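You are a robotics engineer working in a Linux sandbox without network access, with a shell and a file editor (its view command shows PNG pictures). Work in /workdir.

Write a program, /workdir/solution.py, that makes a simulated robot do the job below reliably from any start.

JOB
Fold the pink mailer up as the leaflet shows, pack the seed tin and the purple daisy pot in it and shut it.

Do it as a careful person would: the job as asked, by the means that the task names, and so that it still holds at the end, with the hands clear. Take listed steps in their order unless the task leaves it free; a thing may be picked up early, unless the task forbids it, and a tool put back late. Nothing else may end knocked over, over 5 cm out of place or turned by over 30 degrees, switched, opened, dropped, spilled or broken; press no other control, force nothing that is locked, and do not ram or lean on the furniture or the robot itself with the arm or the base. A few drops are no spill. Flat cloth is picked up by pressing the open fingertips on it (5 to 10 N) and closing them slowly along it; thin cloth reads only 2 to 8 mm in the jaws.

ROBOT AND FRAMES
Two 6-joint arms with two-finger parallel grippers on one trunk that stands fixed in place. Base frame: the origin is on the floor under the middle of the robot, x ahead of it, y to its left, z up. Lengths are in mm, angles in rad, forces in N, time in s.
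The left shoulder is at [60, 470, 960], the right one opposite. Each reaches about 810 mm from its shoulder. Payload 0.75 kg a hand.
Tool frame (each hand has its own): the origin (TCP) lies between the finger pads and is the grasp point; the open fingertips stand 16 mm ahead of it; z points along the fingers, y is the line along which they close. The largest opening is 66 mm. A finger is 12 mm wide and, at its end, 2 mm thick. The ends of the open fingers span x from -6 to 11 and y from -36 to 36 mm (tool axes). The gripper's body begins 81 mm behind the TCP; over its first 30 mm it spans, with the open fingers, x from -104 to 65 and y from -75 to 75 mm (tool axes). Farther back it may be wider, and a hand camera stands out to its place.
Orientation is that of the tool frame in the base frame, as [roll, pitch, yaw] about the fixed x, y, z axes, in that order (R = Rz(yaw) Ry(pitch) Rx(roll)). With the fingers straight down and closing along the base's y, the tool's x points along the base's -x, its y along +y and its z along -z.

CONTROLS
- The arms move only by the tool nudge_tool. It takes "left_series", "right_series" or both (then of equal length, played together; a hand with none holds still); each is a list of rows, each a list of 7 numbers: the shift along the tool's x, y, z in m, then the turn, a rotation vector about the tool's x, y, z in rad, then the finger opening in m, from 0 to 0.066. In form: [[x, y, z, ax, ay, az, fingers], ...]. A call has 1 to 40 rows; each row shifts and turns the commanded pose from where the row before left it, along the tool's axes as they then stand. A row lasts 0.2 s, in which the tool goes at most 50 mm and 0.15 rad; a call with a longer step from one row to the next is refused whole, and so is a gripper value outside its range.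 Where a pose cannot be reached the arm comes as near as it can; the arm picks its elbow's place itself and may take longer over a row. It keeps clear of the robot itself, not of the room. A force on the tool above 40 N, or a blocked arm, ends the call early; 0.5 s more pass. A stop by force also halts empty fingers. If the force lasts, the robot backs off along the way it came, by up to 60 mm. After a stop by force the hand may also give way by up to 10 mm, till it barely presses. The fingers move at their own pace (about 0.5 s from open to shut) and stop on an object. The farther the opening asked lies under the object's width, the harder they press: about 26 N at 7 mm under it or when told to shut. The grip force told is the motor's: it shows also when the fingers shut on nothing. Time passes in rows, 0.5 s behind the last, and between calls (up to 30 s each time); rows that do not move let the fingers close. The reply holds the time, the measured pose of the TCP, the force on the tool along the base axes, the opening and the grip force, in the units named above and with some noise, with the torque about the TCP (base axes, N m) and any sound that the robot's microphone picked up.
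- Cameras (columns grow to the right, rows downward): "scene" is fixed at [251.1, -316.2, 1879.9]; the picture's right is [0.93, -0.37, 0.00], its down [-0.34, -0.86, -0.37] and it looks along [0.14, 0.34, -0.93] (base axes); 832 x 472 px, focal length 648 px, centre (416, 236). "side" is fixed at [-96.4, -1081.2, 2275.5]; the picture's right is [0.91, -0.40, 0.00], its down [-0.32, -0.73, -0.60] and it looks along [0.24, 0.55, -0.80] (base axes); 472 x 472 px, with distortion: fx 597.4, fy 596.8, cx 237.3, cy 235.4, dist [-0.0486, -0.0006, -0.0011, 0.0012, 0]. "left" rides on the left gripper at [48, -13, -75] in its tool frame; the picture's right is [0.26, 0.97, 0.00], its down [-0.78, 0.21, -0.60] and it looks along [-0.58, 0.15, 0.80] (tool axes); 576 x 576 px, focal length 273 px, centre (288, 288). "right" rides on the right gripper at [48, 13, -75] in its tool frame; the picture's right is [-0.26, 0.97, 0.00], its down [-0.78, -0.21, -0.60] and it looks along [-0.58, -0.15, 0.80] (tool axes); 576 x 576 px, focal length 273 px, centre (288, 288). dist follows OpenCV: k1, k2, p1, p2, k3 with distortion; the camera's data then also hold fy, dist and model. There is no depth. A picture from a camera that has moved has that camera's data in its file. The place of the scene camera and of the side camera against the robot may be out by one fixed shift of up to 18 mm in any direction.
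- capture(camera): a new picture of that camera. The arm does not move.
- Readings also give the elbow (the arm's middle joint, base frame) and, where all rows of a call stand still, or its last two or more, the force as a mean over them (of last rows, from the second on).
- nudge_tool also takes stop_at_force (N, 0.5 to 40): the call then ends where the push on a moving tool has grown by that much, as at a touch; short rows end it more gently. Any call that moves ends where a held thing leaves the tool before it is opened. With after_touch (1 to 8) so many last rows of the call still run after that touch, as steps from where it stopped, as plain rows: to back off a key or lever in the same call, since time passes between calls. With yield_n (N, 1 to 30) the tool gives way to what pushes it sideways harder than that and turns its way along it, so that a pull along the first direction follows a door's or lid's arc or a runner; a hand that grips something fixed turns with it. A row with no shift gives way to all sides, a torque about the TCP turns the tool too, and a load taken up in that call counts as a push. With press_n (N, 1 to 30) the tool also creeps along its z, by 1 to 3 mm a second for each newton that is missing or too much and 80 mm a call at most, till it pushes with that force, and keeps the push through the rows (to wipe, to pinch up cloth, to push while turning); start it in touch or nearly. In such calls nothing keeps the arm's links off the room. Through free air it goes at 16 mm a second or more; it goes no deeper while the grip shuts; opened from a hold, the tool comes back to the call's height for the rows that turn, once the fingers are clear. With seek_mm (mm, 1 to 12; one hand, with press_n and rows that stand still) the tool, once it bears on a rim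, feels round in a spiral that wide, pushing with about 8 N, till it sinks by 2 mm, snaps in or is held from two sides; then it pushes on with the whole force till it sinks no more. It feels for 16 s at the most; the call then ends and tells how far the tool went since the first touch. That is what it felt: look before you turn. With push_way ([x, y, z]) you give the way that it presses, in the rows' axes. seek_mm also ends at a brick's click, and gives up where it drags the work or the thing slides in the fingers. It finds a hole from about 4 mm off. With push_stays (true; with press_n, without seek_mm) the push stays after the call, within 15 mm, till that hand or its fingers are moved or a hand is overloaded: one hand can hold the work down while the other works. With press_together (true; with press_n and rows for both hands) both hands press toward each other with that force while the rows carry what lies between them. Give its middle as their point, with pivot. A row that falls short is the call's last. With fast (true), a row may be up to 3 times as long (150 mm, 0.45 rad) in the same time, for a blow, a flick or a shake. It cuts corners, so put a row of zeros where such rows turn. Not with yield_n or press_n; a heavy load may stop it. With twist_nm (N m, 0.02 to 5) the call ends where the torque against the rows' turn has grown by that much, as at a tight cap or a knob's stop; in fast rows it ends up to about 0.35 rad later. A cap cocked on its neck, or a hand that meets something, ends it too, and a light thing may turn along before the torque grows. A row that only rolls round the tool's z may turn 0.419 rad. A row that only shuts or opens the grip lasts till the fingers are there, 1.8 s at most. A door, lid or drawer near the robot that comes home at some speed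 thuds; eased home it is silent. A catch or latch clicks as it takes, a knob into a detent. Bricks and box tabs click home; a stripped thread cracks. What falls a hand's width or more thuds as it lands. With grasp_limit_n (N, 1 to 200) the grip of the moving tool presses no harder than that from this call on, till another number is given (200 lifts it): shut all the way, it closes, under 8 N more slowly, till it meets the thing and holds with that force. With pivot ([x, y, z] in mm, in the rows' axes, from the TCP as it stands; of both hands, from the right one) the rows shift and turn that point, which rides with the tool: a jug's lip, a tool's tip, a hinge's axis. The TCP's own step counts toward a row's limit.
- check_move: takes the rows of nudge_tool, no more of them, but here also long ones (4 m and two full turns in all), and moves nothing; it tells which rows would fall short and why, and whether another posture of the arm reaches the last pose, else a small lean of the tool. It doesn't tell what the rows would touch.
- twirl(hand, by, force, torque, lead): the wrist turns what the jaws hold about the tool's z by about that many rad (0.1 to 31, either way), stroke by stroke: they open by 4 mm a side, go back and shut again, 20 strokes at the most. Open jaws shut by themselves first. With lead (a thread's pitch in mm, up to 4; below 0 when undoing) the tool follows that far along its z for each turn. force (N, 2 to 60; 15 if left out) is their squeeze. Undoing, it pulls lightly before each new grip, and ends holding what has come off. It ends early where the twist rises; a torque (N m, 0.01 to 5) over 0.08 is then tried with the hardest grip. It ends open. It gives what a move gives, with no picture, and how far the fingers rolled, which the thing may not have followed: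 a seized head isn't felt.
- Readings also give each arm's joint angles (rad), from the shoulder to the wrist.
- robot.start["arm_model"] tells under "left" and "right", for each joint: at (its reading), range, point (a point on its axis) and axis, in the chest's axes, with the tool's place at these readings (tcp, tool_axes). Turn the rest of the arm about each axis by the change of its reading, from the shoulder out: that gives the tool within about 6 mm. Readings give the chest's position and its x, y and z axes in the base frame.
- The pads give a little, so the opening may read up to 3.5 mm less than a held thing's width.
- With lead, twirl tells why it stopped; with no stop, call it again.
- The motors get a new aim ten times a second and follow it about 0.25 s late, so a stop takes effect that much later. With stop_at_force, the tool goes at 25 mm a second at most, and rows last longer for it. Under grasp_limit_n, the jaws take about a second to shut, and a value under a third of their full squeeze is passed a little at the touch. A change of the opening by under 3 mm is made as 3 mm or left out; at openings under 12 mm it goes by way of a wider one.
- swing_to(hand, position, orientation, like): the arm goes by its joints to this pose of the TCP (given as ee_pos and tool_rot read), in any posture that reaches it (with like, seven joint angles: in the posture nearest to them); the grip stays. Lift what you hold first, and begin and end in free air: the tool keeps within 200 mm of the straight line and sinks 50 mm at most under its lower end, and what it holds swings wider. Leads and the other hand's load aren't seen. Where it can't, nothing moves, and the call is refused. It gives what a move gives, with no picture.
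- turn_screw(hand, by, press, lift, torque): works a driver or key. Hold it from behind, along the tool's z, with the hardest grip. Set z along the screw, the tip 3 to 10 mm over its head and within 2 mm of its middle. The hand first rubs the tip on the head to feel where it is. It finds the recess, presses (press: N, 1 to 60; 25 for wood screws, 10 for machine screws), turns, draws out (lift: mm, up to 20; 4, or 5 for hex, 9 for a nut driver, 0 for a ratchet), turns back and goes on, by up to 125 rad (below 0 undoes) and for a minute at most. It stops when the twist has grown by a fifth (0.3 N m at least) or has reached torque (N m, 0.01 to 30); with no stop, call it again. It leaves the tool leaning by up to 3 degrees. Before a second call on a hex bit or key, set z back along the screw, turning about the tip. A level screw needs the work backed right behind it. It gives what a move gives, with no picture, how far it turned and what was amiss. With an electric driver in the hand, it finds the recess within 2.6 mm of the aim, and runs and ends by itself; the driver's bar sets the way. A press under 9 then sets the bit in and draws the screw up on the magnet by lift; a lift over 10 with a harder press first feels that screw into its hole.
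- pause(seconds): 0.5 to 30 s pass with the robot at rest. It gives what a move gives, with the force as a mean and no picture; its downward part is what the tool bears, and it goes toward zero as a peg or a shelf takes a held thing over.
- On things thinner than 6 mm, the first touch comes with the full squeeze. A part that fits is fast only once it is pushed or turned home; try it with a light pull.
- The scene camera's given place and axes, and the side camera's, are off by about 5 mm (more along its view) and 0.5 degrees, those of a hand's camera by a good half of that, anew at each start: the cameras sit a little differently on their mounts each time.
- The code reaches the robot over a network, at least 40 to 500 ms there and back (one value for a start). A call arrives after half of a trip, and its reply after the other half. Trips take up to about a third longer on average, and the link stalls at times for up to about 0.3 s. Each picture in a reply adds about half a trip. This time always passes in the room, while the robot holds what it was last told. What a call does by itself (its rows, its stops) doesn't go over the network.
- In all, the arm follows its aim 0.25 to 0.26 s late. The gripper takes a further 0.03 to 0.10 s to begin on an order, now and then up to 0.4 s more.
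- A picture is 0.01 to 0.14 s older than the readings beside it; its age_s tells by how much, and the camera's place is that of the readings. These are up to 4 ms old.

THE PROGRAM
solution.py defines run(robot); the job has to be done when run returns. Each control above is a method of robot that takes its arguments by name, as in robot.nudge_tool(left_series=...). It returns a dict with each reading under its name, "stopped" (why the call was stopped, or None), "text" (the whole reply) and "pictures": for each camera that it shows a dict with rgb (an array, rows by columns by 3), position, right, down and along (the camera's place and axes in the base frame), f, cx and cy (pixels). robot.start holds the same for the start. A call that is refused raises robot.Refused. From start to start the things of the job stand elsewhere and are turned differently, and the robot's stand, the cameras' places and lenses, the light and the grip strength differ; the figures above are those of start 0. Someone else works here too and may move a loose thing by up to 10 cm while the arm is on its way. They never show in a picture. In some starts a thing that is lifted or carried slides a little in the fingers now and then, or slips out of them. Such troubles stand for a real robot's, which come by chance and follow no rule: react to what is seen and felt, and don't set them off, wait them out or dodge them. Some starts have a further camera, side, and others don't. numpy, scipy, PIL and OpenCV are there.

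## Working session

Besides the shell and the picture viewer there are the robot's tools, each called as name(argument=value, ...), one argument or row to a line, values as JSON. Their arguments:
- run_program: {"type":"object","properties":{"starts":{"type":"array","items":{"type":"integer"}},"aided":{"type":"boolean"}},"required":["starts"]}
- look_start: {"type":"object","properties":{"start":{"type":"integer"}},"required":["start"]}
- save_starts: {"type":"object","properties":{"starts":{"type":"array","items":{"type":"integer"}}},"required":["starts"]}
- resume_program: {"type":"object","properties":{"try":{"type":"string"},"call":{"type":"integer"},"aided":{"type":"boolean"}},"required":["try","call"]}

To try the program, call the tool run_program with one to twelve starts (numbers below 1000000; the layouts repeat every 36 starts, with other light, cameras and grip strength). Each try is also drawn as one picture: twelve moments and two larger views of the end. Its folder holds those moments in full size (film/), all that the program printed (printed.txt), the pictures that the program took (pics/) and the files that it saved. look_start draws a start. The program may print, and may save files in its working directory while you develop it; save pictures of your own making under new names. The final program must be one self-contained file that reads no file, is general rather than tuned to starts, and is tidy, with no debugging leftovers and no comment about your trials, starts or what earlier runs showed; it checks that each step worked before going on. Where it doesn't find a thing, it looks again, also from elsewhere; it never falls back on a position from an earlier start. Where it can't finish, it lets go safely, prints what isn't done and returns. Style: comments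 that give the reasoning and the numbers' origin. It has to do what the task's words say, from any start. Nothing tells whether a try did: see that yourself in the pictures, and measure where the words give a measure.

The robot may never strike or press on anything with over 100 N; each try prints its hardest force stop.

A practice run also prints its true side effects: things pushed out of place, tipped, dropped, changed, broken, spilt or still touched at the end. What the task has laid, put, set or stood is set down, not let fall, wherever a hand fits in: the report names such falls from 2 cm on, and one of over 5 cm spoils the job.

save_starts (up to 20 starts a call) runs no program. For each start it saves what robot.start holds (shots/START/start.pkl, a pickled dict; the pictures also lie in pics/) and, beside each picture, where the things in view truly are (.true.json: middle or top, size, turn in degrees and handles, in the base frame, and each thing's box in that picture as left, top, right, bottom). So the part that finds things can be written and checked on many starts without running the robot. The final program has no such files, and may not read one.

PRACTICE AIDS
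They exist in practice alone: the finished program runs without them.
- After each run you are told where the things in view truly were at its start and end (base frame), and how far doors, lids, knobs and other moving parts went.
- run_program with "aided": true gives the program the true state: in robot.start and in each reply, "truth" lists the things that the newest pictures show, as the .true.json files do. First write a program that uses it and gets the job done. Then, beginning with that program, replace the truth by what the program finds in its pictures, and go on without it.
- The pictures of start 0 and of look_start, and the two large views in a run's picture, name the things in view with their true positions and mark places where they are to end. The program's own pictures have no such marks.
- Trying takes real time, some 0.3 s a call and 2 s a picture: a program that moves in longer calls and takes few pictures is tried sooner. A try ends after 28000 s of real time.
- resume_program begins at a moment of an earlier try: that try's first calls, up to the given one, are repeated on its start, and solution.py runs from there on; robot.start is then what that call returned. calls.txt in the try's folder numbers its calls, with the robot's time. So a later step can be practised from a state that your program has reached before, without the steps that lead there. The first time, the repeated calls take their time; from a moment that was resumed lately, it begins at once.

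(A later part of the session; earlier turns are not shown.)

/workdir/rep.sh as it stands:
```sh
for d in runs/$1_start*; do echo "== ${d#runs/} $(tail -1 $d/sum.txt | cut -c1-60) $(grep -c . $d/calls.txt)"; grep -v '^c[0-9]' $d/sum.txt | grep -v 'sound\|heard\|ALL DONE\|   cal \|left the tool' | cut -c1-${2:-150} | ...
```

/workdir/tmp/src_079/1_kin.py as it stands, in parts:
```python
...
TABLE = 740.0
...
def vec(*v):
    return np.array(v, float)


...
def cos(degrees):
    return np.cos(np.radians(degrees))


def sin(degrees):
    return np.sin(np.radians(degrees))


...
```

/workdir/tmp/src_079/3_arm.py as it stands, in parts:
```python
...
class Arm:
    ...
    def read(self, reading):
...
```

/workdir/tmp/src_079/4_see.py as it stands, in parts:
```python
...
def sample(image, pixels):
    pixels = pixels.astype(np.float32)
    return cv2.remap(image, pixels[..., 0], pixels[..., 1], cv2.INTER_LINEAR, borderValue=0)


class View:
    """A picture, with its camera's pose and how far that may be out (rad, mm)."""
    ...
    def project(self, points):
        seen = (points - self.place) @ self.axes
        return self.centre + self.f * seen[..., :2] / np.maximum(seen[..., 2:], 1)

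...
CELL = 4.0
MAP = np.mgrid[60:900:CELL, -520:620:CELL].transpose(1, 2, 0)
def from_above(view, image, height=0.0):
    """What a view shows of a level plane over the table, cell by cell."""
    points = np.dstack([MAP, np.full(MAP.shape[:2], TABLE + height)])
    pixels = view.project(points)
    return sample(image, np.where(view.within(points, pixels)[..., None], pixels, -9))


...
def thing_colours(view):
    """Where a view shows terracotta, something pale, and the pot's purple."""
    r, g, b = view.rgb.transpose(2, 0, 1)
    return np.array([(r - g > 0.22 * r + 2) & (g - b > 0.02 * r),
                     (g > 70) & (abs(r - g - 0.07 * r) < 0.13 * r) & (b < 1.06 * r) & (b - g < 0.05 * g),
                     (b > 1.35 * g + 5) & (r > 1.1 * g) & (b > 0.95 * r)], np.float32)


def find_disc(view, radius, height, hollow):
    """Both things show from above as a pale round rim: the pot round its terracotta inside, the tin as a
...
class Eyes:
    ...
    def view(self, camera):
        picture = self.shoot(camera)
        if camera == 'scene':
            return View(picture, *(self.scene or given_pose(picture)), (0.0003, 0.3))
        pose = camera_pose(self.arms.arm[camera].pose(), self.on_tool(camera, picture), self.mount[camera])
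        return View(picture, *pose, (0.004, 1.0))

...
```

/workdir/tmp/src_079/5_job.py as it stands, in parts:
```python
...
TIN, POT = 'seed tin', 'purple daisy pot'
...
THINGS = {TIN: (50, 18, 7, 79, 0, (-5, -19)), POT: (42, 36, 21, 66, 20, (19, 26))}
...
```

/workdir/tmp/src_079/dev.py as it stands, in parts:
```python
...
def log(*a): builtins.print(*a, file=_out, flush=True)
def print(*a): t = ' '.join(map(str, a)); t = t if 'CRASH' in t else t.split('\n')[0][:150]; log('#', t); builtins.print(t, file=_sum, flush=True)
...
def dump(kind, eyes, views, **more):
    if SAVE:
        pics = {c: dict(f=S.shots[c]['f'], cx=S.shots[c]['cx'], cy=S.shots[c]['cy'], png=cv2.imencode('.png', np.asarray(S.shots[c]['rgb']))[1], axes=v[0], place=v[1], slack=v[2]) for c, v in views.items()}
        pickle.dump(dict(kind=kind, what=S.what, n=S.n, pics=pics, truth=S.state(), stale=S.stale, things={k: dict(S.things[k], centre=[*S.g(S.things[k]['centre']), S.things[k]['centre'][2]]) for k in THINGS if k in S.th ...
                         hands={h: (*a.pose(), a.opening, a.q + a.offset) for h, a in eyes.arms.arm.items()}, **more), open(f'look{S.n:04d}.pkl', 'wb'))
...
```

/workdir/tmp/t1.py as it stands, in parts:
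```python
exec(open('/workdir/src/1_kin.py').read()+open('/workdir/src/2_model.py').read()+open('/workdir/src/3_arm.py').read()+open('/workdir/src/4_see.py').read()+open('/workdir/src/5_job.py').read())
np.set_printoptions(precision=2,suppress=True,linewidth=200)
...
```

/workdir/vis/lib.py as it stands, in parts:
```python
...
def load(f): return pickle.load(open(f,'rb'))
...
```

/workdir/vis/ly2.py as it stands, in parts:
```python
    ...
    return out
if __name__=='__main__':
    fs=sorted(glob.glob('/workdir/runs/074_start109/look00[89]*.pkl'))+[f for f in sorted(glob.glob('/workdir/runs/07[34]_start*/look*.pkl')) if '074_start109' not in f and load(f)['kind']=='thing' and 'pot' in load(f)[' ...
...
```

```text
truly, at the start (base frame, mm): pink mailer middle [331.0, 73.0, 741.0], turned -95.0 degrees; seed tin middle [602.0, -224.0, 749.0], turned -99.0 degrees; pink mailer inside top [335.0, 72.0, 743.0], turned -95.0 degrees; purple daisy pot middle [503.0, -117.0, 758.0], turned -157.0 degrees; pink mailer left outer wall middle [341.0, 188.0, 741.0], turned to -0.0 degrees (shut 90.0, open 0.0); pink mailer back wall middle [418.0, 65.0, 741.0], turned to -0.0 degrees (shut 90.0, open 0.0); pink mailer front wall middle [245.0, 80.0, 741.0], turned to 0.0 degrees (shut 90.0, open 0.0); pink mailer left back ear middle [425.0, 169.0, 741.0], turned to 0.0 degrees (shut 90.0, open 0.0); pink mailer left front ear middle [256.0, 183.0, 741.0], turned to -0.0 degrees (shut 90.0, open 0.0); pink mailer left wall top middle [344.0, 224.0, 741.0], turned to 0.0 degrees (shut 90.0, open 0.0); pink mailer right inner wall middle [315.0, -114.0, 741.0], turned to 0.0 degrees (shut 90.0, open 0.0); pink mailer left inner wall middle [348.0, 259.0, 741.0], turned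 to 0.0 degrees (shut 90.0, open 0.0); pink mailer right outer wall middle [321.0, -43.0, 741.0], turned to -0.0 degrees (shut 90.0, open 0.0); pink mailer right back ear middle [407.0, -38.0, 741.0], turned to 0.0 degrees (shut 90.0, open 0.0); pink mailer right front ear middle [237.0, -23.0, 741.0], turned to -0.0 degrees (shut 90.0, open 0.0); pink mailer right wall top middle [318.0, -79.0, 741.0], turned to 0.0 degrees (shut 90.0, open 0.0)
truly, at the end (base frame, mm): pink mailer middle [390.0, 15.0, 741.0], turned -93.0 degrees; seed tin middle [384.0, 2.0, 752.0], turned -111.0 degrees; pink mailer inside top [394.0, 15.0, 743.0], turned -93.0 degrees; purple daisy pot middle [413.0, 43.0, 761.0], turned -150.0 degrees; pink mailer right wall top middle [386.0, -65.0, 806.0], turned to 93.1 degrees (shut 90.0, open 0.0); pink mailer left wall top middle [394.0, 95.0, 806.0], turned to 93.0 degrees (shut 90.0, open 0.0); pink mailer right outer wall middle [386.0, -69.0, 774.0], turned to 89.6 degrees (shut 90.0, open 0.0); pink mailer right back ear middle [416.0, -67.0, 772.0], turned to 89.7 degrees (shut 90.0, open 0.0); pink mailer left outer wall middle [394.0, 98.0, 774.0], turned to 89.6 degrees (shut 90.0, open 0.0); pink mailer right lid wing middle [388.0, -56.0, 780.0], turned to 91.9 degrees (shut 90.0, open 0.0); pink mailer right inner wall middle [386.0, -62.0, 774.0], turned to 86.2 degrees (shut 90.0, open 0.0); pink mailer left lid wing middle [395.0, 86.0, 780.0], turned to 91.9 degrees (shut 90.0, open 0.0); pink mailer left inner wall middle [394.0, 91.0, 774.0], turned to 86.3 degrees (shut 90.0, open 0.0); pink mailer left back ear middle [424.0, 93.0, 772.0], turned to 89.6 degrees (shut 90.0, open 0.0); pink mailer right front ear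 middle [356.0, -64.0, 773.0], turned to 89.5 degrees (shut 90.0, open 0.0); pink mailer left front ear middle [364.0, 96.0, 773.0], turned to 89.9 degrees (shut 90.0, open 0.0)
truly, parts that move: pink mailer left outer wall turns from 90 (shut) to 0 (open) degrees: -0 at the start, -0 to 90.7 on the way, 89.6 at the end; pink mailer back wall turns from 90 (shut) to 0 (open) degrees: -0 at the start, -0 to 149.9 on the way, 90.1 at the end; pink mailer front wall turns from 90 (shut) to 0 (open) degrees: 0 at the start, 0 to 142.6 on the way, 89.2 at the end; pink mailer left back ear turns from 90 (shut) to 0 (open) degrees: 0 at the start, -17.9 to 172 on the way, 89.6 at the end; pink mailer left front ear turns from 90 (shut) to 0 (open) degrees: -0 at the start, -9.5 to 172 on the way, 89.9 at the end; pink mailer left wall top turns from 90 (shut) to 0 (open) degrees: 0 at the start, 0 to 94 on the way, 93 at the end; pink mailer right inner wall turns from 90 (shut) to 0 (open) degrees: 0 at the start, 0 to 109.3 on the way, 86.2 at the end; pink mailer left inner wall turns from 90 (shut) to 0 (open) degrees: 0 at the start, 0 to 109.9 on the way, 86.3 at the end

start 133: the program ran to its end; ended at 1165 s after 627 calls; force stops 0; side effects: none; picture: runs/080_start133/film.png
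truly, at the start (base frame, mm): pink mailer middle [316.0, 165.0, 741.0], turned -87.0 degrees; seed tin middle [494.0, -2.0, 749.0], turned 75.0 degrees; pink mailer inside top [320.0, 165.0, 743.0], turned -87.0 degrees; purple daisy pot middle [359.0, -140.0, 758.0], turned -143.0 degrees; pink mailer left back ear middle [396.0, 272.0, 741.0], turned to 0.0 degrees (shut 90.0, open 0.0); pink mailer left outer wall middle [311.0, 281.0, 741.0], turned to -0.0 degrees (shut 90.0, open 0.0); pink mailer left lid wing middle [483.0, 269.0, 741.0], turned to 0.0 degrees (shut 90.0, open 0.0); pink mailer right inner wall middle [325.0, -22.0, 741.0], turned to 0.0 degrees (shut 90.0, open 0.0); pink mailer left wall top middle [309.0, 316.0, 741.0], turned to 0.0 degrees (shut 90.0, open 0.0); pink mailer back wall middle [403.0, 169.0, 741.0], turned to -0.0 degrees (shut 90.0, open 0.0); pink mailer right wall top middle [323.0, 13.0, 741.0], turned to 0.0 degrees (shut 90.0, open 0.0); pink mailer left inner wall middle [307.0, 352.0, 741.0], turned to 0.0 degrees (shut 90.0, open 0.0); pink mailer lid middle [487.0, 173.0, 741.0], turned to -0.0 degrees (shut 90.0, open 0.0); pink mailer right outer wall middle [321.0, 49.0, 741.0], turned to -0.0 degrees (shut 90.0, open 0.0); pink mailer right back ear middle [406.0, 65.0, 741.0], turned to 0.0 degrees (shut 90.0, open 0.0); pink mailer left front ear middle [226.0, 264.0, 741.0], turned to -0.0 degrees (shut 90.0, open 0.0)
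truly, at the end (base frame, mm): pink mailer middle [383.0, 19.0, 741.0], turned -92.0 degrees; seed tin middle [382.0, 6.0, 752.0], turned 63.0 degrees; pink mailer inside top [387.0, 19.0, 743.0], turned -92.0 degrees; purple daisy pot middle [405.0, 46.0, 761.0], turned -135.0 degrees; pink mailer left wall top middle [386.0, 100.0, 806.0], turned to 93.2 degrees (shut 90.0, open 0.0); pink mailer right wall top middle [380.0, -61.0, 806.0], turned to 93.2 degrees (shut 90.0, open 0.0); pink mailer left outer wall middle [386.0, 103.0, 774.0], turned to 89.6 degrees (shut 90.0, open 0.0); pink mailer right outer wall middle [380.0, -64.0, 774.0], turned to 89.6 degrees (shut 90.0, open 0.0); pink mailer right back ear middle [409.0, -62.0, 772.0], turned to 89.5 degrees (shut 90.0, open 0.0); pink mailer left lid wing middle [387.0, 90.0, 780.0], turned to 92.5 degrees (shut 90.0, open 0.0); pink mailer right lid wing middle [381.0, -52.0, 780.0], turned to 92.5 degrees (shut 90.0, open 0.0); pink mailer left inner wall middle [386.0, 96.0, 774.0], turned to 86.1 degrees (shut 90.0, open 0.0); pink mailer right inner wall middle [380.0, -57.0, 774.0], turned to 86.2 degrees (shut 90.0, open 0.0); pink mailer left back ear middle [416.0, 98.0, 772.0], turned to 90.0 degrees (shut 90.0, open 0.0); pink mailer left front ear middle [356.0, 100.0, 773.0], turned to 90.0 degrees (shut 90.0, open 0.0); pink mailer right front ear middle [349.0, -59.0, 773.0], turned to 89.5 degrees (shut 90.0, open 0.0)
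truly, parts that move: pink mailer left back ear turns from 90 (shut) to 0 (open) degrees: 0 at the start, -15.8 to 172 on the way, 90 at the end; pink mailer left outer wall turns from 90 (shut) to 0 (open) degrees: -0 at the start, -0.3 to 90.8 on the way, 89.6 at the end; pink mailer left lid wing turns from 90 (shut) to 0 (open) degrees: 0 at the start, -3.4 to 172 on the way, 92.5 at the end; pink mailer right inner wall turns from 90 (shut) to 0 (open) degrees: 0 at the start, 0 to 108.8 on the way, 86.2 at the end; pink mailer left wall top turns from 90 (shut) to 0 (open) degrees: 0 at the start, 0 to 94.8 on the way, 93.2 at the end; pink mailer back wall turns from 90 (shut) to 0 (open) degrees: -0 at the start, -0 to 148.7 on the way, 90.2 at the end; pink mailer right wall top turns from 90 (shut) to 0 (open) degrees: 0 at the start, 0 to 99.1 on the way, 93.2 at the end; pink mailer left inner wall turns from 90 (shut) to 0 (open) degrees: 0 at the start, 0 to 109.3 on the way, 86.1 at the end

start 134: the program ran to its end; ended at 1295 s after 663 calls; force stops 0; side effects: none; picture: runs/080_start134/film.png
truly, at the start (base frame, mm): pink mailer middle [300.0, 93.0, 741.0], turned -73.0 degrees; seed tin middle [495.0, -41.0, 749.0], turned -87.0 degrees; pink mailer inside top [304.0, 94.0, 743.0], turned -73.0 degrees; purple daisy pot middle [446.0, -139.0, 758.0], turned -116.0 degrees; pink mailer right inner wall middle [355.0, -86.0, 741.0], turned to 0.0 degrees (shut 90.0, open 0.0); pink mailer right wall top middle [345.0, -52.0, 741.0], turned to 0.0 degrees (shut 90.0, open 0.0); pink mailer back wall middle [383.0, 118.0, 741.0], turned to -0.0 degrees (shut 90.0, open 0.0); pink mailer right outer wall middle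 [334.0, -18.0, 741.0], turned to -0.0 degrees (shut 90.0, open 0.0); pink mailer right front ear middle [249.0, -31.0, 741.0], turned to -0.0 degrees (shut 90.0, open 0.0); pink mailer left back ear middle [351.0, 217.0, 741.0], turned to 0.0 degrees (shut 90.0, open 0.0); pink mailer left outer wall middle [266.0, 204.0, 741.0], turned to -0.0 degrees (shut 90.0, open 0.0); pink mailer front wall middle [218.0, 68.0, 741.0], turned to -0.0 degrees (shut 90.0, open 0.0); pink mailer left wall top middle [256.0, 238.0, 741.0], turned to 0.0 degrees (shut 90.0, open 0.0); pink mailer lid middle [464.0, 143.0, 741.0], turned to -0.0 degrees (shut 90.0, open 0.0); pink mailer right back ear middle [412.0, 19.0, 741.0], turned to 0.0 degrees (shut 90.0, open 0.0); pink mailer left front ear middle [189.0, 167.0, 741.0], turned to -0.0 degrees (shut 90.0, open 0.0)
truly, at the end (base frame, mm): pink mailer middle [389.0, 10.0, 741.0], turned -93.0 degrees; seed tin middle [383.0, -7.0, 752.0], turned -101.0 degrees; pink mailer inside top [393.0, 9.0, 743.0], turned -93.0 degrees; purple daisy pot middle [407.0, 37.0, 761.0], turned -110.0 degrees; pink mailer left wall top middle [393.0, 90.0, 806.0], turned to 92.8 degrees (shut 90.0, open 0.0); pink mailer right wall top middle [385.0, -70.0, 806.0], turned to 92.5 degrees (shut 90.0, open 0.0); pink mailer left outer wall middle [393.0, 93.0, 774.0], turned to 89.6 degrees (shut 90.0, open 0.0); pink mailer right outer wall middle [385.0, -74.0, 774.0], turned to 89.6 degrees (shut 90.0, open 0.0); pink mailer right back ear middle [415.0, -72.0, 772.0], turned to 90.0 degrees (shut 90.0, open 0.0); pink mailer right lid wing middle [387.0, -62.0, 780.0], turned to 91.6 degrees (shut 90.0, open 0.0); pink mailer left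 lid wing middle [394.0, 80.0, 780.0], turned to 93.7 degrees (shut 90.0, open 0.0); pink mailer left inner wall middle [393.0, 86.0, 774.0], turned to 86.6 degrees (shut 90.0, open 0.0); pink mailer right inner wall middle [386.0, -67.0, 774.0], turned to 86.8 degrees (shut 90.0, open 0.0); pink mailer left back ear middle [422.0, 88.0, 772.0], turned to 90.0 degrees (shut 90.0, open 0.0); pink mailer left front ear middle [362.0, 91.0, 773.0], turned to 89.7 degrees (shut 90.0, open 0.0); pink mailer right front ear middle [355.0, -69.0, 773.0], turned to 89.6 degrees (shut 90.0, open 0.0)
truly, parts that move: pink mailer right inner wall turns from 90 (shut) to 0 (open) degrees: 0 at the start, -0.1 to 109.7 on the way, 86.8 at the end; pink mailer right wall top turns from 90 (shut) to 0 (open) degrees: 0 at the start, 0 to 98.6 on the way, 92.5 at the end; pink mailer back wall turns from 90 (shut) to 0 (open) degrees: -0 at the start, -0 to 148.7 on the way, 90.4 at the end; pink mailer right outer wall turns from 90 (shut) to 0 (open) degrees: -0 at the start, -0.1 to 90.5 on the way, 89.6 at the end; pink mailer right front ear turns from 90 (shut) to 0 (open) degrees: -0 at the start, -10.8 to 172 on the way, 89.6 at the end; pink mailer left back ear turns from 90 (shut) to 0 (open) degrees: 0 at the start, -17.5 to 172 on the way, 90 at the end; pink mailer left outer wall turns from 90 (shut) to 0 (open) degrees: -0 at the start, -0.3 to 90.6 on the way, 89.6 at the end; pink mailer front wall turns from 90 (shut) to 0 (open) degrees: -0 at the start, -0 to 143 on the way, 89.2 at the end

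start 135: the program ran to its end; ended at 1152 s after 644 calls; force stops 0; side effects: none; picture: runs/080_start135/film.png
truly, at the start (base frame, mm): pink mailer middle [385.0, 115.0, 741.0], turned -59.0 degrees; seed tin middle [303.0, -198.0, 749.0], turned -172.0 degrees; pink mailer inside top [388.0, 117.0, 743.0], turned -59.0 degrees; purple daisy pot middle [583.0, -173.0, 758.0], turned 171.0 degrees; pink mailer right front ear middle [366.0, -18.0, 741.0], turned to -0.0 degrees (shut 90.0, open 0.0); pink mailer right inner wall middle [482.0, -46.0, 741.0], turned to 0.0 degrees (shut 90.0, open 0.0); pink mailer right wall top middle [463.0, -16.0, 741.0], turned to 0.0 degrees (shut 90.0, open 0.0); pink mailer right outer wall middle [445.0, 15.0, 741.0], turned to -0.0 degrees (shut 90.0, open 0.0); pink mailer left front ear middle [259.0, 160.0, 741.0], turned to -0.0 degrees (shut 90.0, open 0.0); pink mailer front wall middle [311.0, 70.0, 741.0], turned to 0.0 degrees (shut 90.0, open 0.0); pink mailer left outer wall middle [325.0, 214.0, 741.0], turned to -0.0 degrees (shut 90.0, open 0.0); pink mailer left wall top middle [307.0, 245.0, 741.0], turned to 0.0 degrees (shut 90.0, open 0.0); pink mailer left inner wall middle [288.0, 275.0, 741.0], turned to 0.0 degrees (shut 90.0, open 0.0); pink mailer right back ear middle [511.0, 70.0, 741.0], turned to 0.0 degrees (shut 90.0, open 0.0); pink mailer left back ear middle [404.0, 247.0, 741.0], turned to 0.0 degrees (shut 90.0, open 0.0); pink mailer back wall middle [459.0, 159.0, 741.0], turned to -0.0 degrees (shut 90.0, open 0.0)
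truly, at the end (base frame, mm): pink mailer middle [383.0, 13.0, 741.0], turned -90.0 degrees; seed tin middle [379.0, -3.0, 752.0], turned 178.0 degrees; pink mailer inside top [387.0, 13.0, 743.0], turned -90.0 degrees; purple daisy pot middle [400.0, 42.0, 761.0], turned 179.0 degrees; pink mailer right wall top middle [384.0, -68.0, 806.0], turned to 92.0 degrees (shut 90.0, open 0.0); pink mailer left wall top middle [383.0, 93.0, 806.0], turned to 92.9 degrees (shut 90.0, open 0.0); pink mailer right outer wall middle [384.0, -71.0, 774.0], turned to 89.6 degrees (shut 90.0, open 0.0); pink mailer right lid wing middle [385.0, -59.0, 780.0], turned to 91.8 degrees (shut 90.0, open 0.0); pink mailer right back ear middle [413.0, -67.0, 772.0], turned to 89.5 degrees (shut 90.0, open 0.0); pink mailer right inner wall middle [383.0, -64.0, 774.0], turned to 87.4 degrees (shut 90.0, open 0.0); pink mailer left outer wall middle [383.0, 96.0, 774.0], turned to 89.6 degrees (shut 90.0, open 0.0); pink mailer left lid wing middle [384.0, 84.0, 780.0], turned to 91.9 degrees (shut 90.0, open 0.0); pink mailer right front ear middle [353.0, -67.0, 773.0], turned to 89.9 degrees (shut 90.0, open 0.0); pink mailer left back ear middle [413.0, 93.0, 772.0], turned to 90.0 degrees (shut 90.0, open 0.0); pink mailer left inner wall middle [383.0, 89.0, 774.0], turned to 86.4 degrees (shut 90.0, open 0.0); pink mailer left front ear middle [353.0, 92.0, 773.0], turned to 90.0 degrees (shut 90.0, open 0.0)
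truly, parts that move: pink mailer right front ear turns from 90 (shut) to 0 (open) degrees: -0 at the start, -12.6 to 172 on the way, 89.9 at the end; pink mailer right inner wall turns from 90 (shut) to 0 (open) degrees: 0 at the start, 0 to 109.7 on the way, 87.4 at the end; pink mailer right wall top turns from 90 (shut) to 0 (open) degrees: 0 at the start, 0 to 99.2 on the way, 92 at the end; pink mailer right outer wall turns from 90 (shut) to 0 (open) degrees: -0 at the start, -0.4 to 90.4 on the way, 89.6 at the end; pink mailer left front ear turns from 90 (shut) to 0 (open) degrees: -0 at the start, -12.2 to 172 on the way, 90 at the end; pink mailer front wall turns from 90 (shut) to 0 (open) degrees: 0 at the start, 0 to 143.8 on the way, 89.2 at the end; pink mailer left outer wall turns from 90 (shut) to 0 (open) degrees: -0 at the start, -0 to 90.7 on the way, 89.6 at the end; pink mailer left wall top turns from 90 (shut) to 0 (open) degrees: 0 at the start, 0 to 94 on the way, 92.9 at the end
```

```bash
cd /workdir; sh rep.sh 080 130 6; for d in runs/080_start*; do grep 'shut the lid' $d/sum.txt | tail -1 | cut -c1-70; done
```

```text
== 080_start117 ALL DONE 645
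== 080_start125 ALL DONE 674
== 080_start126 ALL DONE 670
== 080_start127 ALL DONE 729
trying again to move the seed tin aside: the seed tin does not stay where it was seen
   >> 355 right hand out of reach, approached as far as the arm can: row 14 (row 14: the arm can't take that pose from this postur
   BRANCH 355 bear_down.travel [ 1.   0.8  1.1 -0.2  1.2 -2.1] [ 0.6  0.2  1.8 -1.4 -0.  -0. ]
   MOVED 505 seed tin [ 558. -196.] [ 455.5 -397. ] [ 554.8 -196.3]
   MOVED 512 seed tin [ 558. -196.] [ 455. -396.] [ 554.8 -196.3]
== 080_start128 ALL DONE 685
== 080_start129 ALL DONE 636
== 080_start130 ALL DONE 661
== 080_start131 ALL DONE 638
== 080_start132 ALL DONE 665
== 080_start133 ALL DONE 627
== 080_start134 ALL DONE 663
   MOVED 169 seed tin [ 560. -149.] [ 205.1 -257.1] [ 559.  -149.4]
== 080_start135 ALL DONE 644
   L 378  err [ 0.6  0.4 -0.2] RFE+17 0.2s 
   L 387  err [ 0.6  0.4 -0.1] RFE+17 0.4s 
   L 396  err [ 0.8 -0.6 -0.1] RFE+17 0.1s 
   L 408  err [-0.3 -0.1 -0.1] LT+5 LI-5 RFE+17 0.3s 
   L 417  err [-0.1  0.1  0. ] LT+5 LI-5 RFE+17 0.4s 
   L 424  err [-0.4 -0.   0.2] LT+5 LI-5 RFE+17 0.4s 
c645 shut the lid [387  22  -1] lid=91 tuck=88
c674 shut the lid [398  13  -3] lid=91 tuck=88
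c670 shut the lid [395  18  -1] lid=92 tuck=88
c729 shut the lid [388  23  -1] lid=91 tuck=88
c685 shut the lid [385  11   0] lid=91 tuck=88
c636 shut the lid [389  12  -2] lid=91 tuck=88
c661 shut the lid [384  12  -3] lid=91 tuck=88
c638 shut the lid [388  13  -1] lid=91 tuck=88
c665 shut the lid [392  17  -2] lid=91 tuck=88
c627 shut the lid [383  17  -2] lid=91 tuck=88
c663 shut the lid [391  13  -2] lid=91 tuck=88
c644 shut the lid [384  10   0] lid=91 tuck=88
```

```bash
cd /workdir; awk '/-- find the seed/,/-- prise/' runs/080_start127/out.txt | grep -v TEXT | cut -c1-130 | head -48; grep -n -B3 -A6 'BRANCH' runs/080_start127/out.txt | cut -c1-260; sed -n '/^def find_disc/,/^def find_lying_pot/p' src/4_see.py; sed -n '/^def thing_colours/,/^def find_disc/p' src/4_see.py
```

```text
-- find the seed tin
59 THING seed tin None
60 look_for.travel |r [-140 -360 188] e[0 2 1] F[-5 1 -1]
61 THING seed tin [ 527.5 -196.5] err [0.7 0.8]
# c61 find the seed tin [353 147  34]
-- find the purple daisy pot
62 THING purple daisy pot [544.3 -72.3] err [ 2.1 -1. ]
# c62 find the purple daisy pot [353 147  34]
-- move the purple daisy pot aside
63 THING purple daisy pot [544.3 -72.3] err [ 2.1 -1. ]
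64 hover.travel |r [37 -288 93] e[-2 1 1] F[-11 -2 1]
68 THING purple daisy pot [544.8 -71.2] err [2.6 0.1]
69 park.pick |r [40 -289 47] e[0 -1 3] F[1 -1 1]
73 pick.grasp |r [39 -289 19] e[-2 -1 -2] F[-6 -1 2]
74 pick.grasp |r [40 -289 20] e[0 -1 -1] F[-7 -1 2] w40.7
75 park.carry |r [42 -288 70] e[3 0 1] F[0 0 -5] w40.7
76 park.carry |r [53 -450 66] e[-1 -4 -3] F[-11 1 2] w40.7
80 park.set_down |r [55 -447 30] e[1 0 2] F[1 1 1] w40.7
81 park.set_down |r [55 -447 20] e[1 0 3] F[2 -1 2] w40.7
82 park.set_down |r [55 -447 19] e[1 0 2] F[3 0 2] w48.6
83 park.set_down |r [56 -447 84] e[2 0 -2] F[0 -1 -4] w48.6
84 THING purple daisy pot [ 644.5 -196.5] err [2.7 1.1]
# c84 move the purple daisy pot aside [353 147  34]
-- move the seed tin aside
86 THING seed tin [ 527.5 -194.5] err [0.7 2.8]
87 hover.travel |r [-34 -381 65] e[8 0 5] F[10 -1 -2]
92 THING seed tin None
93 look_for.travel |r [-105 -413 187] e[1 0 0] F[9 -1 -1]
94 THING seed tin [ 528. -197.] err [1.2 0.3]
95 hover.travel |r [-46 -383 57] e[-3 0 -3] F[2 0 2]
100 THING seed tin None
101 look_for.travel |r [-105 -416 186] e[2 0 -1] F[9 -1 -1]
102 THING seed tin [ 528.5 -197. ] err [1.7 0.3]
103 hover.travel |r [-43 -385 59] e[-1 -1 -1] F[3 0 3]
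107 THING seed tin None
108 look_for.travel |r [-107 -417 185] e[0 -1 -2] F[5 -1 -2]
109 THING seed tin [ 528.3 -197.3] err [ 1.5 -0.1]
110 hover.travel |r [-44 -383 57] e[-1 2 -3] F[-3 -1 2]
115 THING seed tin None
116 look_for.travel |r [-107 -416 186] e[-1 1 -1] F[6 -2 -1]
117 THING seed tin [ 528.5 -197. ] err [1.7 0.3]
# trying again to move the seed tin aside: the seed tin does not stay where it was seen
121 LOOK [352.8 147.   33.4] front=0 back=0 lid=0 tuck=-1 LO=1 LT=-1 LI=-0 LFE=0 LBE=1 LW=-0 RO=1 RT=-0 RI=-1 RFE=0 RBE=0 RW=-0 | 
123 THING seed tin None
124 look_for.travel |r [-108 -417 189] e[-2 -1 2] F[-9 0 -2]
125 THING seed tin [ 528.7 -197.7] err [ 1.8 -0.4]
126 hover.travel |r [-37 -383 61] e[5 2 1] F[1 -1 1]
131 THING seed tin None
243-350 look.release |r [-11 -140 31] e[-2 1 -4] F[5 3 -6]
244-354 LOOK [389.7  22.2   0. ]  | err [1.2 0.3 0.2]  0.2s 
245-#    >> 355 right hand out of reach, approached as far as the arm can: row 14 (row 14: the arm can't take that pose from this posture; short by 7.0 mm a
246:#    BRANCH 355 bear_down.travel [ 1.   0.8  1.1 -0.2  1.2 -2.1] [ 0.6  0.2  1.8 -1.4 -0.  -0. ]
247-355 bear_down.travel |r [142 -156 272] e[0 0 0] F[-4 -3 2] w45.8
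248-357 bear_down.travel |r [-20 -24 98] e[0 -2 8] F[-5 -9 0] w45.8
249-358 press.bear_down |r [-4 -20 15] e[4 2 4] F[-5 -9 2] w45.8
250-362 press.bear_down |r [-8 -22 4] e[0 0 -1] F[1 3 20] w45.8
251-364 LOOK [389.4  21.4  -0. ]  | err [ 0.9 -0.6  0.1]  0.1s 
252-365 fold_ear.travel |l [83 138 26] e[-3 -3 -1] F[-6 2 3]
def find_disc(view, radius, height, hollow):
    """Both things show from above as a pale round rim: the pot round its terracotta inside, the tin as a
    full disc. Returns the best such place, and the share of its rim that is a step in brightness."""
    filling, distance = thing_colours(view)[0 if hollow else 1], CELL * np.hypot(*np.mgrid[-10:11, -10:11])
    inside, around = (cv2.filter2D(from_above(view, filling, height), -1, zone / zone.sum())
                      for zone in (distance < radius - 6, abs(distance - radius - 9) < 5))
    # At a grazing angle, anything on the far wall can look round.
    steep = np.linalg.norm(MAP - view.place[:2], axis=2) < 1.5 * (view.place[2] - TABLE - height)
    promise = (inside - around) * (inside > 0.5) * steep
    ring, best = np.array([(cos(a), sin(a), 0) for a in range(0, 360, 10)]), (None, 0)
    # Flecks and glare on the table are pale too, so several places are tried.
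    for _ in range(6):
        if promise.max() < 0.2:
            break
        place = MAP[np.unravel_index(promise.argmax(), promise.shape)]
        promise[np.linalg.norm(MAP - place, axis=2) < 20] = 0
        centres = vec(*place, TABLE + height) + np.mgrid[-12:13, -12:13, :1].reshape(3, -1).T
        inner, outer = (sample(view.shade, view.project(centres[:, None] + ring * (radius + d))) for d in (-1.8, 2.2))
        filled = sample(filling, view.project(centres[:, None] + ring * 0.55 * radius)).mean(1) > 0.6
        share = np.tanh((inner - outer) / 0.15).mean(1) * filled
        if share.max() > best[1]:
            best = (centres[share > share.max() - 0.03, :2].mean(0), share.max())
    return best


def find_lying_pot(view):
def thing_colours(view):
    """Where a view shows terracotta, something pale, and the pot's purple."""
    r, g, b = view.rgb.transpose(2, 0, 1)
    return np.array([(r - g > 0.22 * r + 2) & (g - b > 0.02 * r),
                     (g > 70) & (abs(r - g - 0.07 * r) < 0.13 * r) & (b < 1.06 * r) & (b - g < 0.05 * g),
                     (b > 1.35 * g + 5) & (r > 1.1 * g) & (b > 0.95 * r)], np.float32)


def find_disc(view, radius, height, hollow):
```

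```bash
cd /workdir; awk '/-- find the seed/,/-- prise/' runs/080_start127/out.txt | grep -v TEXT | cut -c1-130 | sed -n 49,70p; cat > tmp/th.py <<'EOF'
import sys,pickle,numpy as np,cv2
exec(open('/workdir/src/1_kin.py').read()+open('/workdir/src/2_model.py').read()+open('/workdir/src/3_arm.py').read()+open('/workdir/src/4_see.py').read()+open('/workdir/src/5_job.py').read())
np.set_printoptions(precision=2,suppress=True)
def views(f):
    d=pickle.load(open(f,'rb')); return d,{c:View(dict(rgb=cv2.imdecode(p['png'],1),f=p['f'],cx=p['cx'],cy=p['cy']),p['axes'],p['place'],p['slack']) for c,p in d['pics'].items()}
if __name__=='__main__':
    ims=[]
    for f in sys.argv[1:]:
        d,V=views(f)
        for c,v in V.items():
            p,s=find_disc(v,25,18,False); t=d['things'].get(TIN,{}).get('centre'); print(f[-8:],c,p,round(s,2),t and np.round(t))
            im=cv2.imdecode(d['pics'][c]['png'],1).copy()
            if p is not None: cv2.circle(im,tuple(int(x) for x in v.project(vec(*p,758)[None])[0]),5,(255,0,0),2)
            m=np.repeat((thing_colours(v)[1]*255).astype(np.uint8)[...,None],3,2)
            if c!='left': ims.append(np.vstack([cv2.resize(x,(int(x.shape[1]*330/x.shape[0]),330)) for x in (im,m)]))
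    cv2.imwrite('/workdir/tmp/th.png',np.hstack(ims[:4])[...,::-1])
EOF
ls runs/080_start127/look0{09,50}*; python3 tmp/th.py runs/080_start127/look0092.pkl runs/080_start127/look050[45].pkl
```

```text
132 look_for.travel |r [-108 -418 185] e[-1 -1 -2] F[7 -1 -2]
133 THING seed tin [ 528.  -197.5] err [ 1.2 -0.2]
134 hover.travel |r [-41 -384 63] e[3 0 3] F[0 0 1]
138 THING seed tin None
139 look_for.travel |r [-107 -416 185] e[0 1 -2] F[8 -1 -2]
140 THING seed tin [ 528.5 -197. ] err [1.7 0.3]
141 hover.travel |r [-40 -386 60] e[2 -2 0] F[-2 -1 1]
146 THING seed tin None
147 look_for.travel |r [-108 -418 186] e[-2 -1 -1] F[5 0 -1]
148 THING seed tin [ 528.3 -197.3] err [ 1.5 -0.1]
149 hover.travel |r [-41 -384 62] e[2 0 2] F[0 0 2]
153 THING seed tin [ 530. -196.] err [3.2 1.3]
154 park.pick |r [-43 -384 24] e[-2 0 -2] F[-8 0 2]
158 pick.grasp |r [-36 -384 8] e[5 0 1] F[0 -1 2]
159 pick.grasp |r [-39 -385 5] e[2 -1 -2] F[-7 -1 2] w48.8
160 park.carry |r [-39 -384 25] e[4 0 0] F[9 0 -4] w48.8
161 park.carry |r [-18 -401 23] e[-2 0 -2] F[-10 0 1] w48.8
165 park.set_down |r [-16 -400 13] e[0 0 -1] F[-3 1 2] w48.8
166 park.set_down |r [-15 -400 5] e[1 1 2] F[-7 -1 7] w48.8
167 park.set_down |r [-14 -400 2] e[2 0 -1] F[2 0 2] w56.8
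168 park.set_down |r [-16 -401 72] e[0 -1 0] F[1 0 -4] w56.8
169 THING seed tin [ 558. -196.] err [3.2 0.3]
runs/080_start127/look0092.pkl
runs/080_start127/look0094.pkl
runs/080_start127/look0505.pkl
0092.pkl right [ 529. -196.] 0.7 [ 527. -197.  749.]
0092.pkl scene [ 458.5 -288. ] 0.43 [ 527. -197.  749.]
0505.pkl scene [ 455.5 -396.5] 0.81 [ 555. -196.  749.]
0505.pkl left [685.   132.75] 0.44 [ 555. -196.  749.]
0505.pkl right [ 554.5  -195.75] 0.49 [ 555. -196.  749.]
```

View /workdir/tmp/th.png

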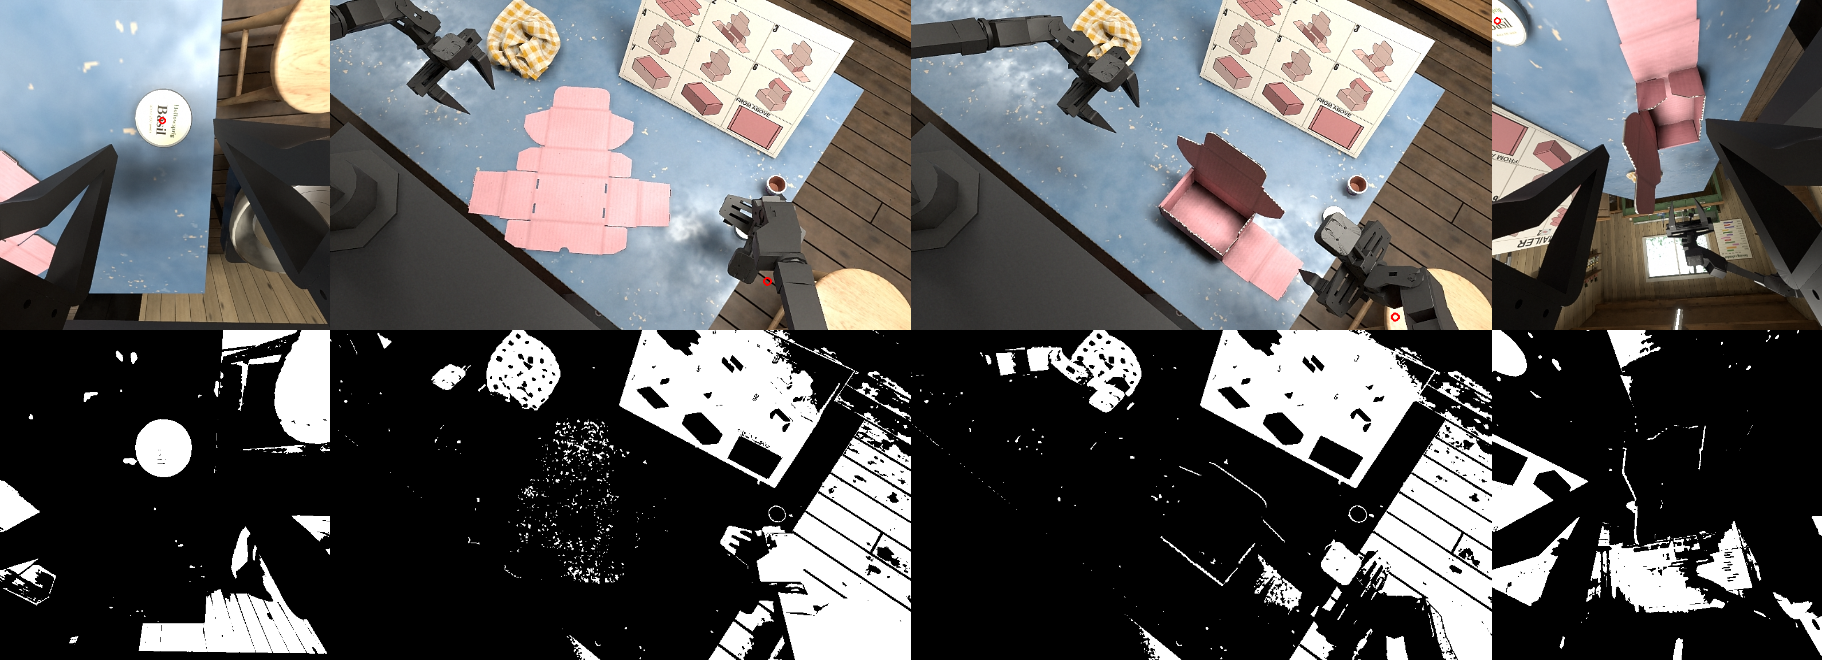

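```bash
cd /workdir; grep -n 'shade' src/4_see.py | head -5; ls -d runs/07[0-9]_* runs/080_* | sed 's/_.*//' | uniq -c | tr '\n' ' '; cat > tmp/th2.py <<'EOF'
import glob,os,sys
exec(open('/workdir/tmp/th.py').read().split("if __name__")[0])
def cands(view, radius, height, hollow):
    filling, distance = thing_colours(view)[0 if hollow else 1], CELL * np.hypot(*np.mgrid[-10:11, -10:11])
    inside, around = (cv2.filter2D(from_above(view, filling, height), -1, zone / zone.sum()) for zone in (distance < radius - 6, abs(distance - radius - 9) < 5))
    steep = np.linalg.norm(MAP - view.place[:2], axis=2) < 1.5 * (view.place[2] - TABLE - height)
    promise = (inside - around) * (inside > 0.5) * steep
    ring = np.array([(cos(a), sin(a), 0) for a in range(0, 360, 10)]); L=np.log(view.rgb+12.).astype(np.float32); red,green=np.ascontiguousarray(L[...,0]),np.ascontiguousarray(L[...,1])
    for _ in range(6):
        if promise.max() < 0.2: break
        place = MAP[np.unravel_index(promise.argmax(), promise.shape)]
        promise[np.linalg.norm(MAP - place, axis=2) < 20] = 0
        centres = vec(*place, TABLE + height) + np.mgrid[-12:13, -12:13, :1].reshape(3, -1).T
        a,b=(view.project(centres[:, None] + ring * (radius + d)) for d in (-1.8, 2.2))
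        filled = sample(filling, view.project(centres[:, None] + ring * 0.55 * radius)).mean(1) > 0.6
        s0,sr,sg=(sample(x,a)-sample(x,b) for x in (view.shade,red,green)); m=np.maximum(sr,sg); out=[]
        for step,k in ((s0,.15),(m,.15),(m,.1),(sr,.15),(s0,.08)):
            share=np.tanh(step/k).mean(1)*filled; out.append((*centres[share>share.max()-.03,:2].mean(0),share.max()))
        if np.array(out)[:,2].max()>.5: yield np.array(out)
rows=[]; k=int(sys.argv[1])
for D in sorted(glob.glob('/workdir/runs/07[3-9]_*')+glob.glob('/workdir/runs/080_*'))[k::2]:
    if not os.path.exists(D+'/map.pkl'): continue
    bare=pickle.load(open(D+'/map.pkl','rb'))['bare']; n=0
    for f in sorted(glob.glob(D+'/look*.pkl')):
        d=pickle.load(open(f,'rb'))
        if d['kind']=='sight' or 'mailer' in d['what'] or any(w in d['what'] for w in ('tuck','lid wing','shut')) and 'prise' not in d['what']: continue
        n+=d['kind']=='look'
        if d['kind']=='look' and n%3: continue
        d,V=views(f)
        for name in ([d['name']] if d['kind']=='thing' else THINGS):
            if name not in d['things']: continue
            t=d['things'][name]
            for c,v in V.items():
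                for o in cands(v,THINGS[name][0]/2,THINGS[name][1],name==POT):
                    near=np.linalg.norm(MAP-o[0,:2],axis=2)<70
                    rows.append((f[14:],d['kind'],d['what'],name,c,o,np.array(t['centre']),t.get('tilt',0),bare[near].mean()))
pickle.dump(rows,open(f'/workdir/tmp/th2_{k}.pkl','wb')); print(len(rows))
EOF
export OMP_NUM_THREADS=1 OPENBLAS_NUM_THREADS=1; time (timeout 560 python3 tmp/th2.py 0 & timeout 560 python3 tmp/th2.py 1; wait)
```

```text
95:        # The card's red exceeds its green by a quarter in full light and by nearly half in shade; glare bleaches it.
105:        self.shade = np.log(g + 15)
166:        shade, on_card = sample(self.shade, line), sample(self.card, line)[:, [0, 3]].min(1)
167:        return RIM_STEP * length[inner] @ (on_card * (np.minimum(abs(shade[:, 2] - shade[:, 1]) / 0.25, 1) - 0.3))
317:        inner, outer = (sample(view.shade, view.project(centres[:, None] + ring * (radius + d))) for d in (-1.8, 2.2))
      4 runs/070       5 runs/071       4 runs/072       6 runs/073       8 runs/074       1 runs/075       1 runs/076      12 runs/077       1 runs/078       1 runs/079      12 runs/080 1629
1886
real	1m12.039s
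user	2m4.496s
sys	0m2.740s
```

```bash
cd /workdir; cat > tmp/th3.py <<'EOF'
import pickle,numpy as np
np.set_printoptions(precision=2,suppress=True,linewidth=200)
R=sum((pickle.load(open(f'/workdir/tmp/th2_{k}.pkl','rb')) for k in (0,1)),[])
for name in ('seed tin','purple daisy pot'):
    r=[x for x in R if x[3]==name and x[7]<10]; O=np.array([x[5] for x in r]); T=np.array([x[6][:2] for x in r]); B=np.array([x[8] for x in r]); e=np.linalg.norm(O[:,:,:2]-T[:,None],axis=2)
    inbox=np.array([x[6][2] for x in r])>(750.5 if 'tin' in name else 759.8)
    close=np.array([x[1]=='thing' and x[4]=='right' for x in r]); true=e.min(1)<8; false=e.min(1)>30
    print(name,len(r),'true',true.sum(),'false',false.sum(),'bare of true',np.percentile(B[true],[0,1,5,50]))
    for v in range(5):
        s=O[:,v,2]
        print(v,'close',np.sort(s[true&close&~inbox])[:6],'other%',np.percentile(s[true&~close&~inbox],[10,25,50]),'false',np.sort(s[false])[-3:],'on table',np.sort(s[false&(B>.3)])[-4:],'err',np.percentile(e[true&close,v],[50,95,100]),'box',np.sort(s[true&inbox])[:2])
    for i in np.argsort(-O[:,1,2]*(false&(B>.3)))[:4]: print('  ',r[i][0],r[i][4],O[i,1],T[i],round(B[i],2))
EOF
python3 tmp/th3.py
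```

```text
seed tin 2802 true 900 false 1839 bare of true [0.71 0.72 0.83 0.9 ]
0 close [0.37 0.41 0.41 0.42 0.44 0.44] other% [0.57 0.75 0.96] false [0.8  0.82 0.85] on table [0.76 0.77 0.78 0.78] err [1.67 4.46 7.22] box [0.44 0.54]
1 close [0.46 0.49 0.49 0.49 0.5  0.51] other% [0.62 0.82 0.98] false [0.82 0.83 0.86] on table [0.8  0.8  0.81 0.82] err [1.62 4.32 7.38] box [0.45 0.54]
2 close [0.49 0.5  0.5  0.5  0.5  0.5 ] other% [0.67 0.9  1.  ] false [0.88 0.88 0.92] on table [0.84 0.84 0.85 0.88] err [1.61 4.56 7.58] box [0.52 0.61]
3 close [0.44 0.47 0.48 0.49 0.5  0.5 ] other% [0.62 0.82 0.98] false [0.81 0.82 0.86] on table [0.79 0.79 0.8  0.8 ] err [1.62 4.59 7.38] box [0.22 0.36]
4 close [0.36 0.39 0.39 0.41 0.41 0.42] other% [0.62 0.88 1.  ] false [0.89 0.9  0.94] on table [0.84 0.85 0.86 0.87] err [1.59 4.32 7.38] box [0.55 0.63]
   080_start130/look0517.pkl scene [476.71 411.29   0.82] [382.32   0.47] 0.39
   077_start124/look0446.pkl scene [430.24 403.06   0.81] [ 556.24 -260.41] 0.35
   077_start124/look0239.pkl scene [430.75 401.83   0.8 ] [ 556.24 -260.41] 0.35
   077_start124/look0448.pkl scene [430.18 401.24   0.8 ] [ 556.24 -260.41] 0.35
purple daisy pot 710 true 658 false 49 bare of true [0.55 0.78 0.81 0.89]
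0 close [0.47 0.5  0.51 0.51 0.61 0.61] other% [0.62 0.75 0.88] false [0.54 0.55 0.57] on table [0.4  0.41 0.42 0.57] err [1.26 2.92 5.05] box [0.47 0.51]
1 close [0.52 0.53 0.53 0.53 0.61 0.61] other% [0.81 0.9  0.96] false [0.61 0.63 0.63] on table [0.49 0.51 0.53 0.6 ] err [1.39 3.   5.3 ] box [0.52 0.53]
2 close [0.53 0.53 0.53 0.56 0.61 0.61] other% [0.89 0.96 0.99] false [0.67 0.71 0.71] on table [0.55 0.55 0.62 0.63] err [1.38 3.17 5.3 ] box [0.55 0.57]
3 close [0.41 0.42 0.43 0.47 0.52 0.61] other% [0.81 0.9  0.96] false [0.6 0.6 0.6] on table [0.47 0.49 0.53 0.58] err [1.39 3.15 6.23] box [0.47 0.47]
4 close [0.5  0.5  0.5  0.52 0.61 0.61] other% [0.78 0.91 0.98] false [0.63 0.65 0.65] on table [0.48 0.48 0.49 0.63] err [1.32 2.94 5.3 ] box [0.51 0.57]
   080_start126/look0512.pkl right [ 876.22 -321.78    0.6 ] [ 613.69 -315.22] 0.56
   080_start131/look0311.pkl scene [ 292.5  -257.5     0.53] [ 644.83 -211.4 ] 0.45
   077_start119/look0455.pkl left [234.67 107.33   0.51] [ 644.79 -196.59] 0.32
   077_start119/look0406.pkl left [235.75 110.88   0.49] [ 644.79 -196.59] 0.32
```

```bash
cd /workdir; cat >> tmp/th3.py <<'EOF'
    print('--- bare>.5')
    hover=np.array([c and t and np.linalg.norm(pickle.load(open('/workdir/runs/'+x[0],'rb'))['pics']['right']['place']-x[6])<200 for x,c,t in zip(r,close,true)])
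    for v in range(5):
        s=O[:,v,2]; print(v,'hover',hover.sum(),np.sort(s[hover&~inbox])[:6],'false',np.sort(s[false&(B>.5)])[-6:])
    for i in np.argsort(-O[:,1,2]*(false&(B>.5)))[:4]: print('  ',r[i][0],r[i][4],O[i,1],T[i],round(B[i],2))
    ok=true&(O[:,1,2]>.8); print('err of accepted',np.percentile(e[ok,1],[50,95,100]),ok.sum(),(true&(O[:,0,2]>.8)).sum(), 'between',((e[:,1]>8)&(e[:,1]<30)&(O[:,1,2]>.8)).sum(),((e[:,0]>8)&(e[:,0]<30)&(O[:,0,2]>.8)).sum())
EOF
python3 tmp/th3.py | awk '/^---/{p=1} /^purple/{p=0} p'
```

```text
--- bare>.5
0 hover 176 [0.37 0.41 0.41 0.44 0.44 0.45] false [0.7  0.71 0.75 0.75 0.76 0.78]
1 hover 176 [0.46 0.49 0.49 0.5  0.51 0.51] false [0.71 0.74 0.75 0.76 0.77 0.78]
2 hover 176 [0.49 0.5  0.5  0.5  0.5  0.5 ] false [0.78 0.78 0.79 0.81 0.81 0.83]
3 hover 176 [0.44 0.47 0.49 0.5  0.51 0.51] false [0.7  0.73 0.74 0.75 0.76 0.78]
4 hover 176 [0.36 0.39 0.39 0.41 0.41 0.42] false [0.79 0.79 0.79 0.82 0.83 0.84]
   080_start132/look0216.pkl scene [460.5  538.5    0.78] [ 606.61 -219.49] 0.95
   080_start132/look0321.pkl scene [458.5  537.5    0.77] [ 606.61 -219.49] 0.96
   080_start132/look0514.pkl scene [468.   537.5    0.76] [389.24   6.26] 0.91
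   077_start113/look0298.pkl scene [505.83 516.     0.75] [ 564.27 -220.14] 0.58
err of accepted [1.37 4.79 8.44] 721 657 between 15 15
--- bare>.5
0 hover 100 [0.84 0.89 0.92 0.93 0.93 0.93] false [0.36 0.36 0.4  0.41 0.57]
1 hover 100 [0.93 0.95 0.95 0.95 0.96 0.96] false [0.43 0.45 0.46 0.47 0.6 ]
2 hover 100 [0.97 0.97 0.98 0.98 0.99 0.99] false [0.5  0.51 0.52 0.52 0.63]
3 hover 100 [0.82 0.93 0.95 0.95 0.95 0.96] false [0.41 0.41 0.43 0.45 0.58]
4 hover 100 [0.94 0.97 0.98 0.98 0.98 0.99] false [0.43 0.46 0.48 0.49 0.63]
   080_start126/look0512.pkl right [ 876.22 -321.78    0.6 ] [ 613.69 -315.22] 0.56
   080_start129/look0492.pkl left [228.   107.     0.47] [ 607.72 -220.31] 0.55
   080_start129/look0248.pkl left [240.33 133.67   0.46] [ 609.02 -113.31] 0.64
   080_start129/look0180.pkl left [242.   138.5    0.45] [ 609.02 -113.31] 0.65
err of accepted [1.22 2.91 5.01] 598 497 between 1 1
```

```bash
cd /workdir; cat >> tmp/th3.py <<'EOF'
    print('=== per view',name); best={}
    for i,x in enumerate(r):
        if hover[i] and not inbox[i]: best[x[0]]=np.maximum(best.get(x[0],0),O[i,:,2])
    A=np.array(list(best.values())); print(len(A)); print(np.sort(A,0)[:14].T)
    print([k[4:12]+k[-9:-4] for k,a in best.items() if a[1]<.9])
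    print([(r[i][0][4:12]+r[i][0][-9:-4],r[i][4],int(e[i,1])) for i in np.where((e[:,1]>8)&(e[:,1]<30)&(O[:,1,2]>.8))[0]][:8])
EOF
python3 tmp/th3.py | awk '/^===/{p=1} /^purple/{p=0} p' | cut -c1-330
```

```text
=== per view seed tin
115
[[0.47 0.65 0.67 0.69 0.7  0.75 0.77 0.78 0.8  0.91 0.91 0.91 0.91 0.92]
 [0.58 0.81 0.83 0.84 0.84 0.87 0.89 0.9  0.93 0.97 0.97 0.97 0.97 0.98]
 [0.63 0.87 0.87 0.89 0.9  0.92 0.94 0.94 0.97 0.97 0.98 0.98 0.99 0.99]
 [0.58 0.81 0.82 0.84 0.84 0.87 0.88 0.89 0.92 0.96 0.96 0.97 0.97 0.97]
 [0.52 0.71 0.73 0.76 0.76 0.84 0.85 0.85 0.9  0.97 0.97 0.97 0.98 0.98]]
['start134k0067', 'start134k0075', 'start127k0092', 'start127k0100', 'start127k0115', 'start127k0131', 'start127k0138']
[('start100k0522', 'left', 8), ('start100k0522', 'left', 8), ('start107k0494', 'left', 8), ('start107k0494', 'left', 8), ('start121k0507', 'left', 9), ('start126k0507', 'left', 8), ('start126k0507', 'left', 8), ('start130k0517', 'left', 8)]
=== per view purple daisy pot
100
[[0.84 0.89 0.92 0.93 0.93 0.93 0.94 0.94 0.94 0.94 0.94 0.94 0.94 0.95]
 [0.93 0.95 0.95 0.95 0.96 0.96 0.97 0.97 0.97 0.97 0.98 0.98 0.98 0.98]
 [0.97 0.97 0.98 0.98 0.99 0.99 0.99 0.99 0.99 0.99 0.99 1.   1.   1.  ]
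 [0.82 0.93 0.95 0.95 0.95 0.96 0.96 0.97 0.97 0.97 0.97 0.98 0.98 0.98]
 [0.94 0.97 0.98 0.98 0.98 0.99 0.99 0.99 0.99 0.99 0.99 0.99 0.99 0.99]]
[]
[('start116k0494', 'right', 14)]
```

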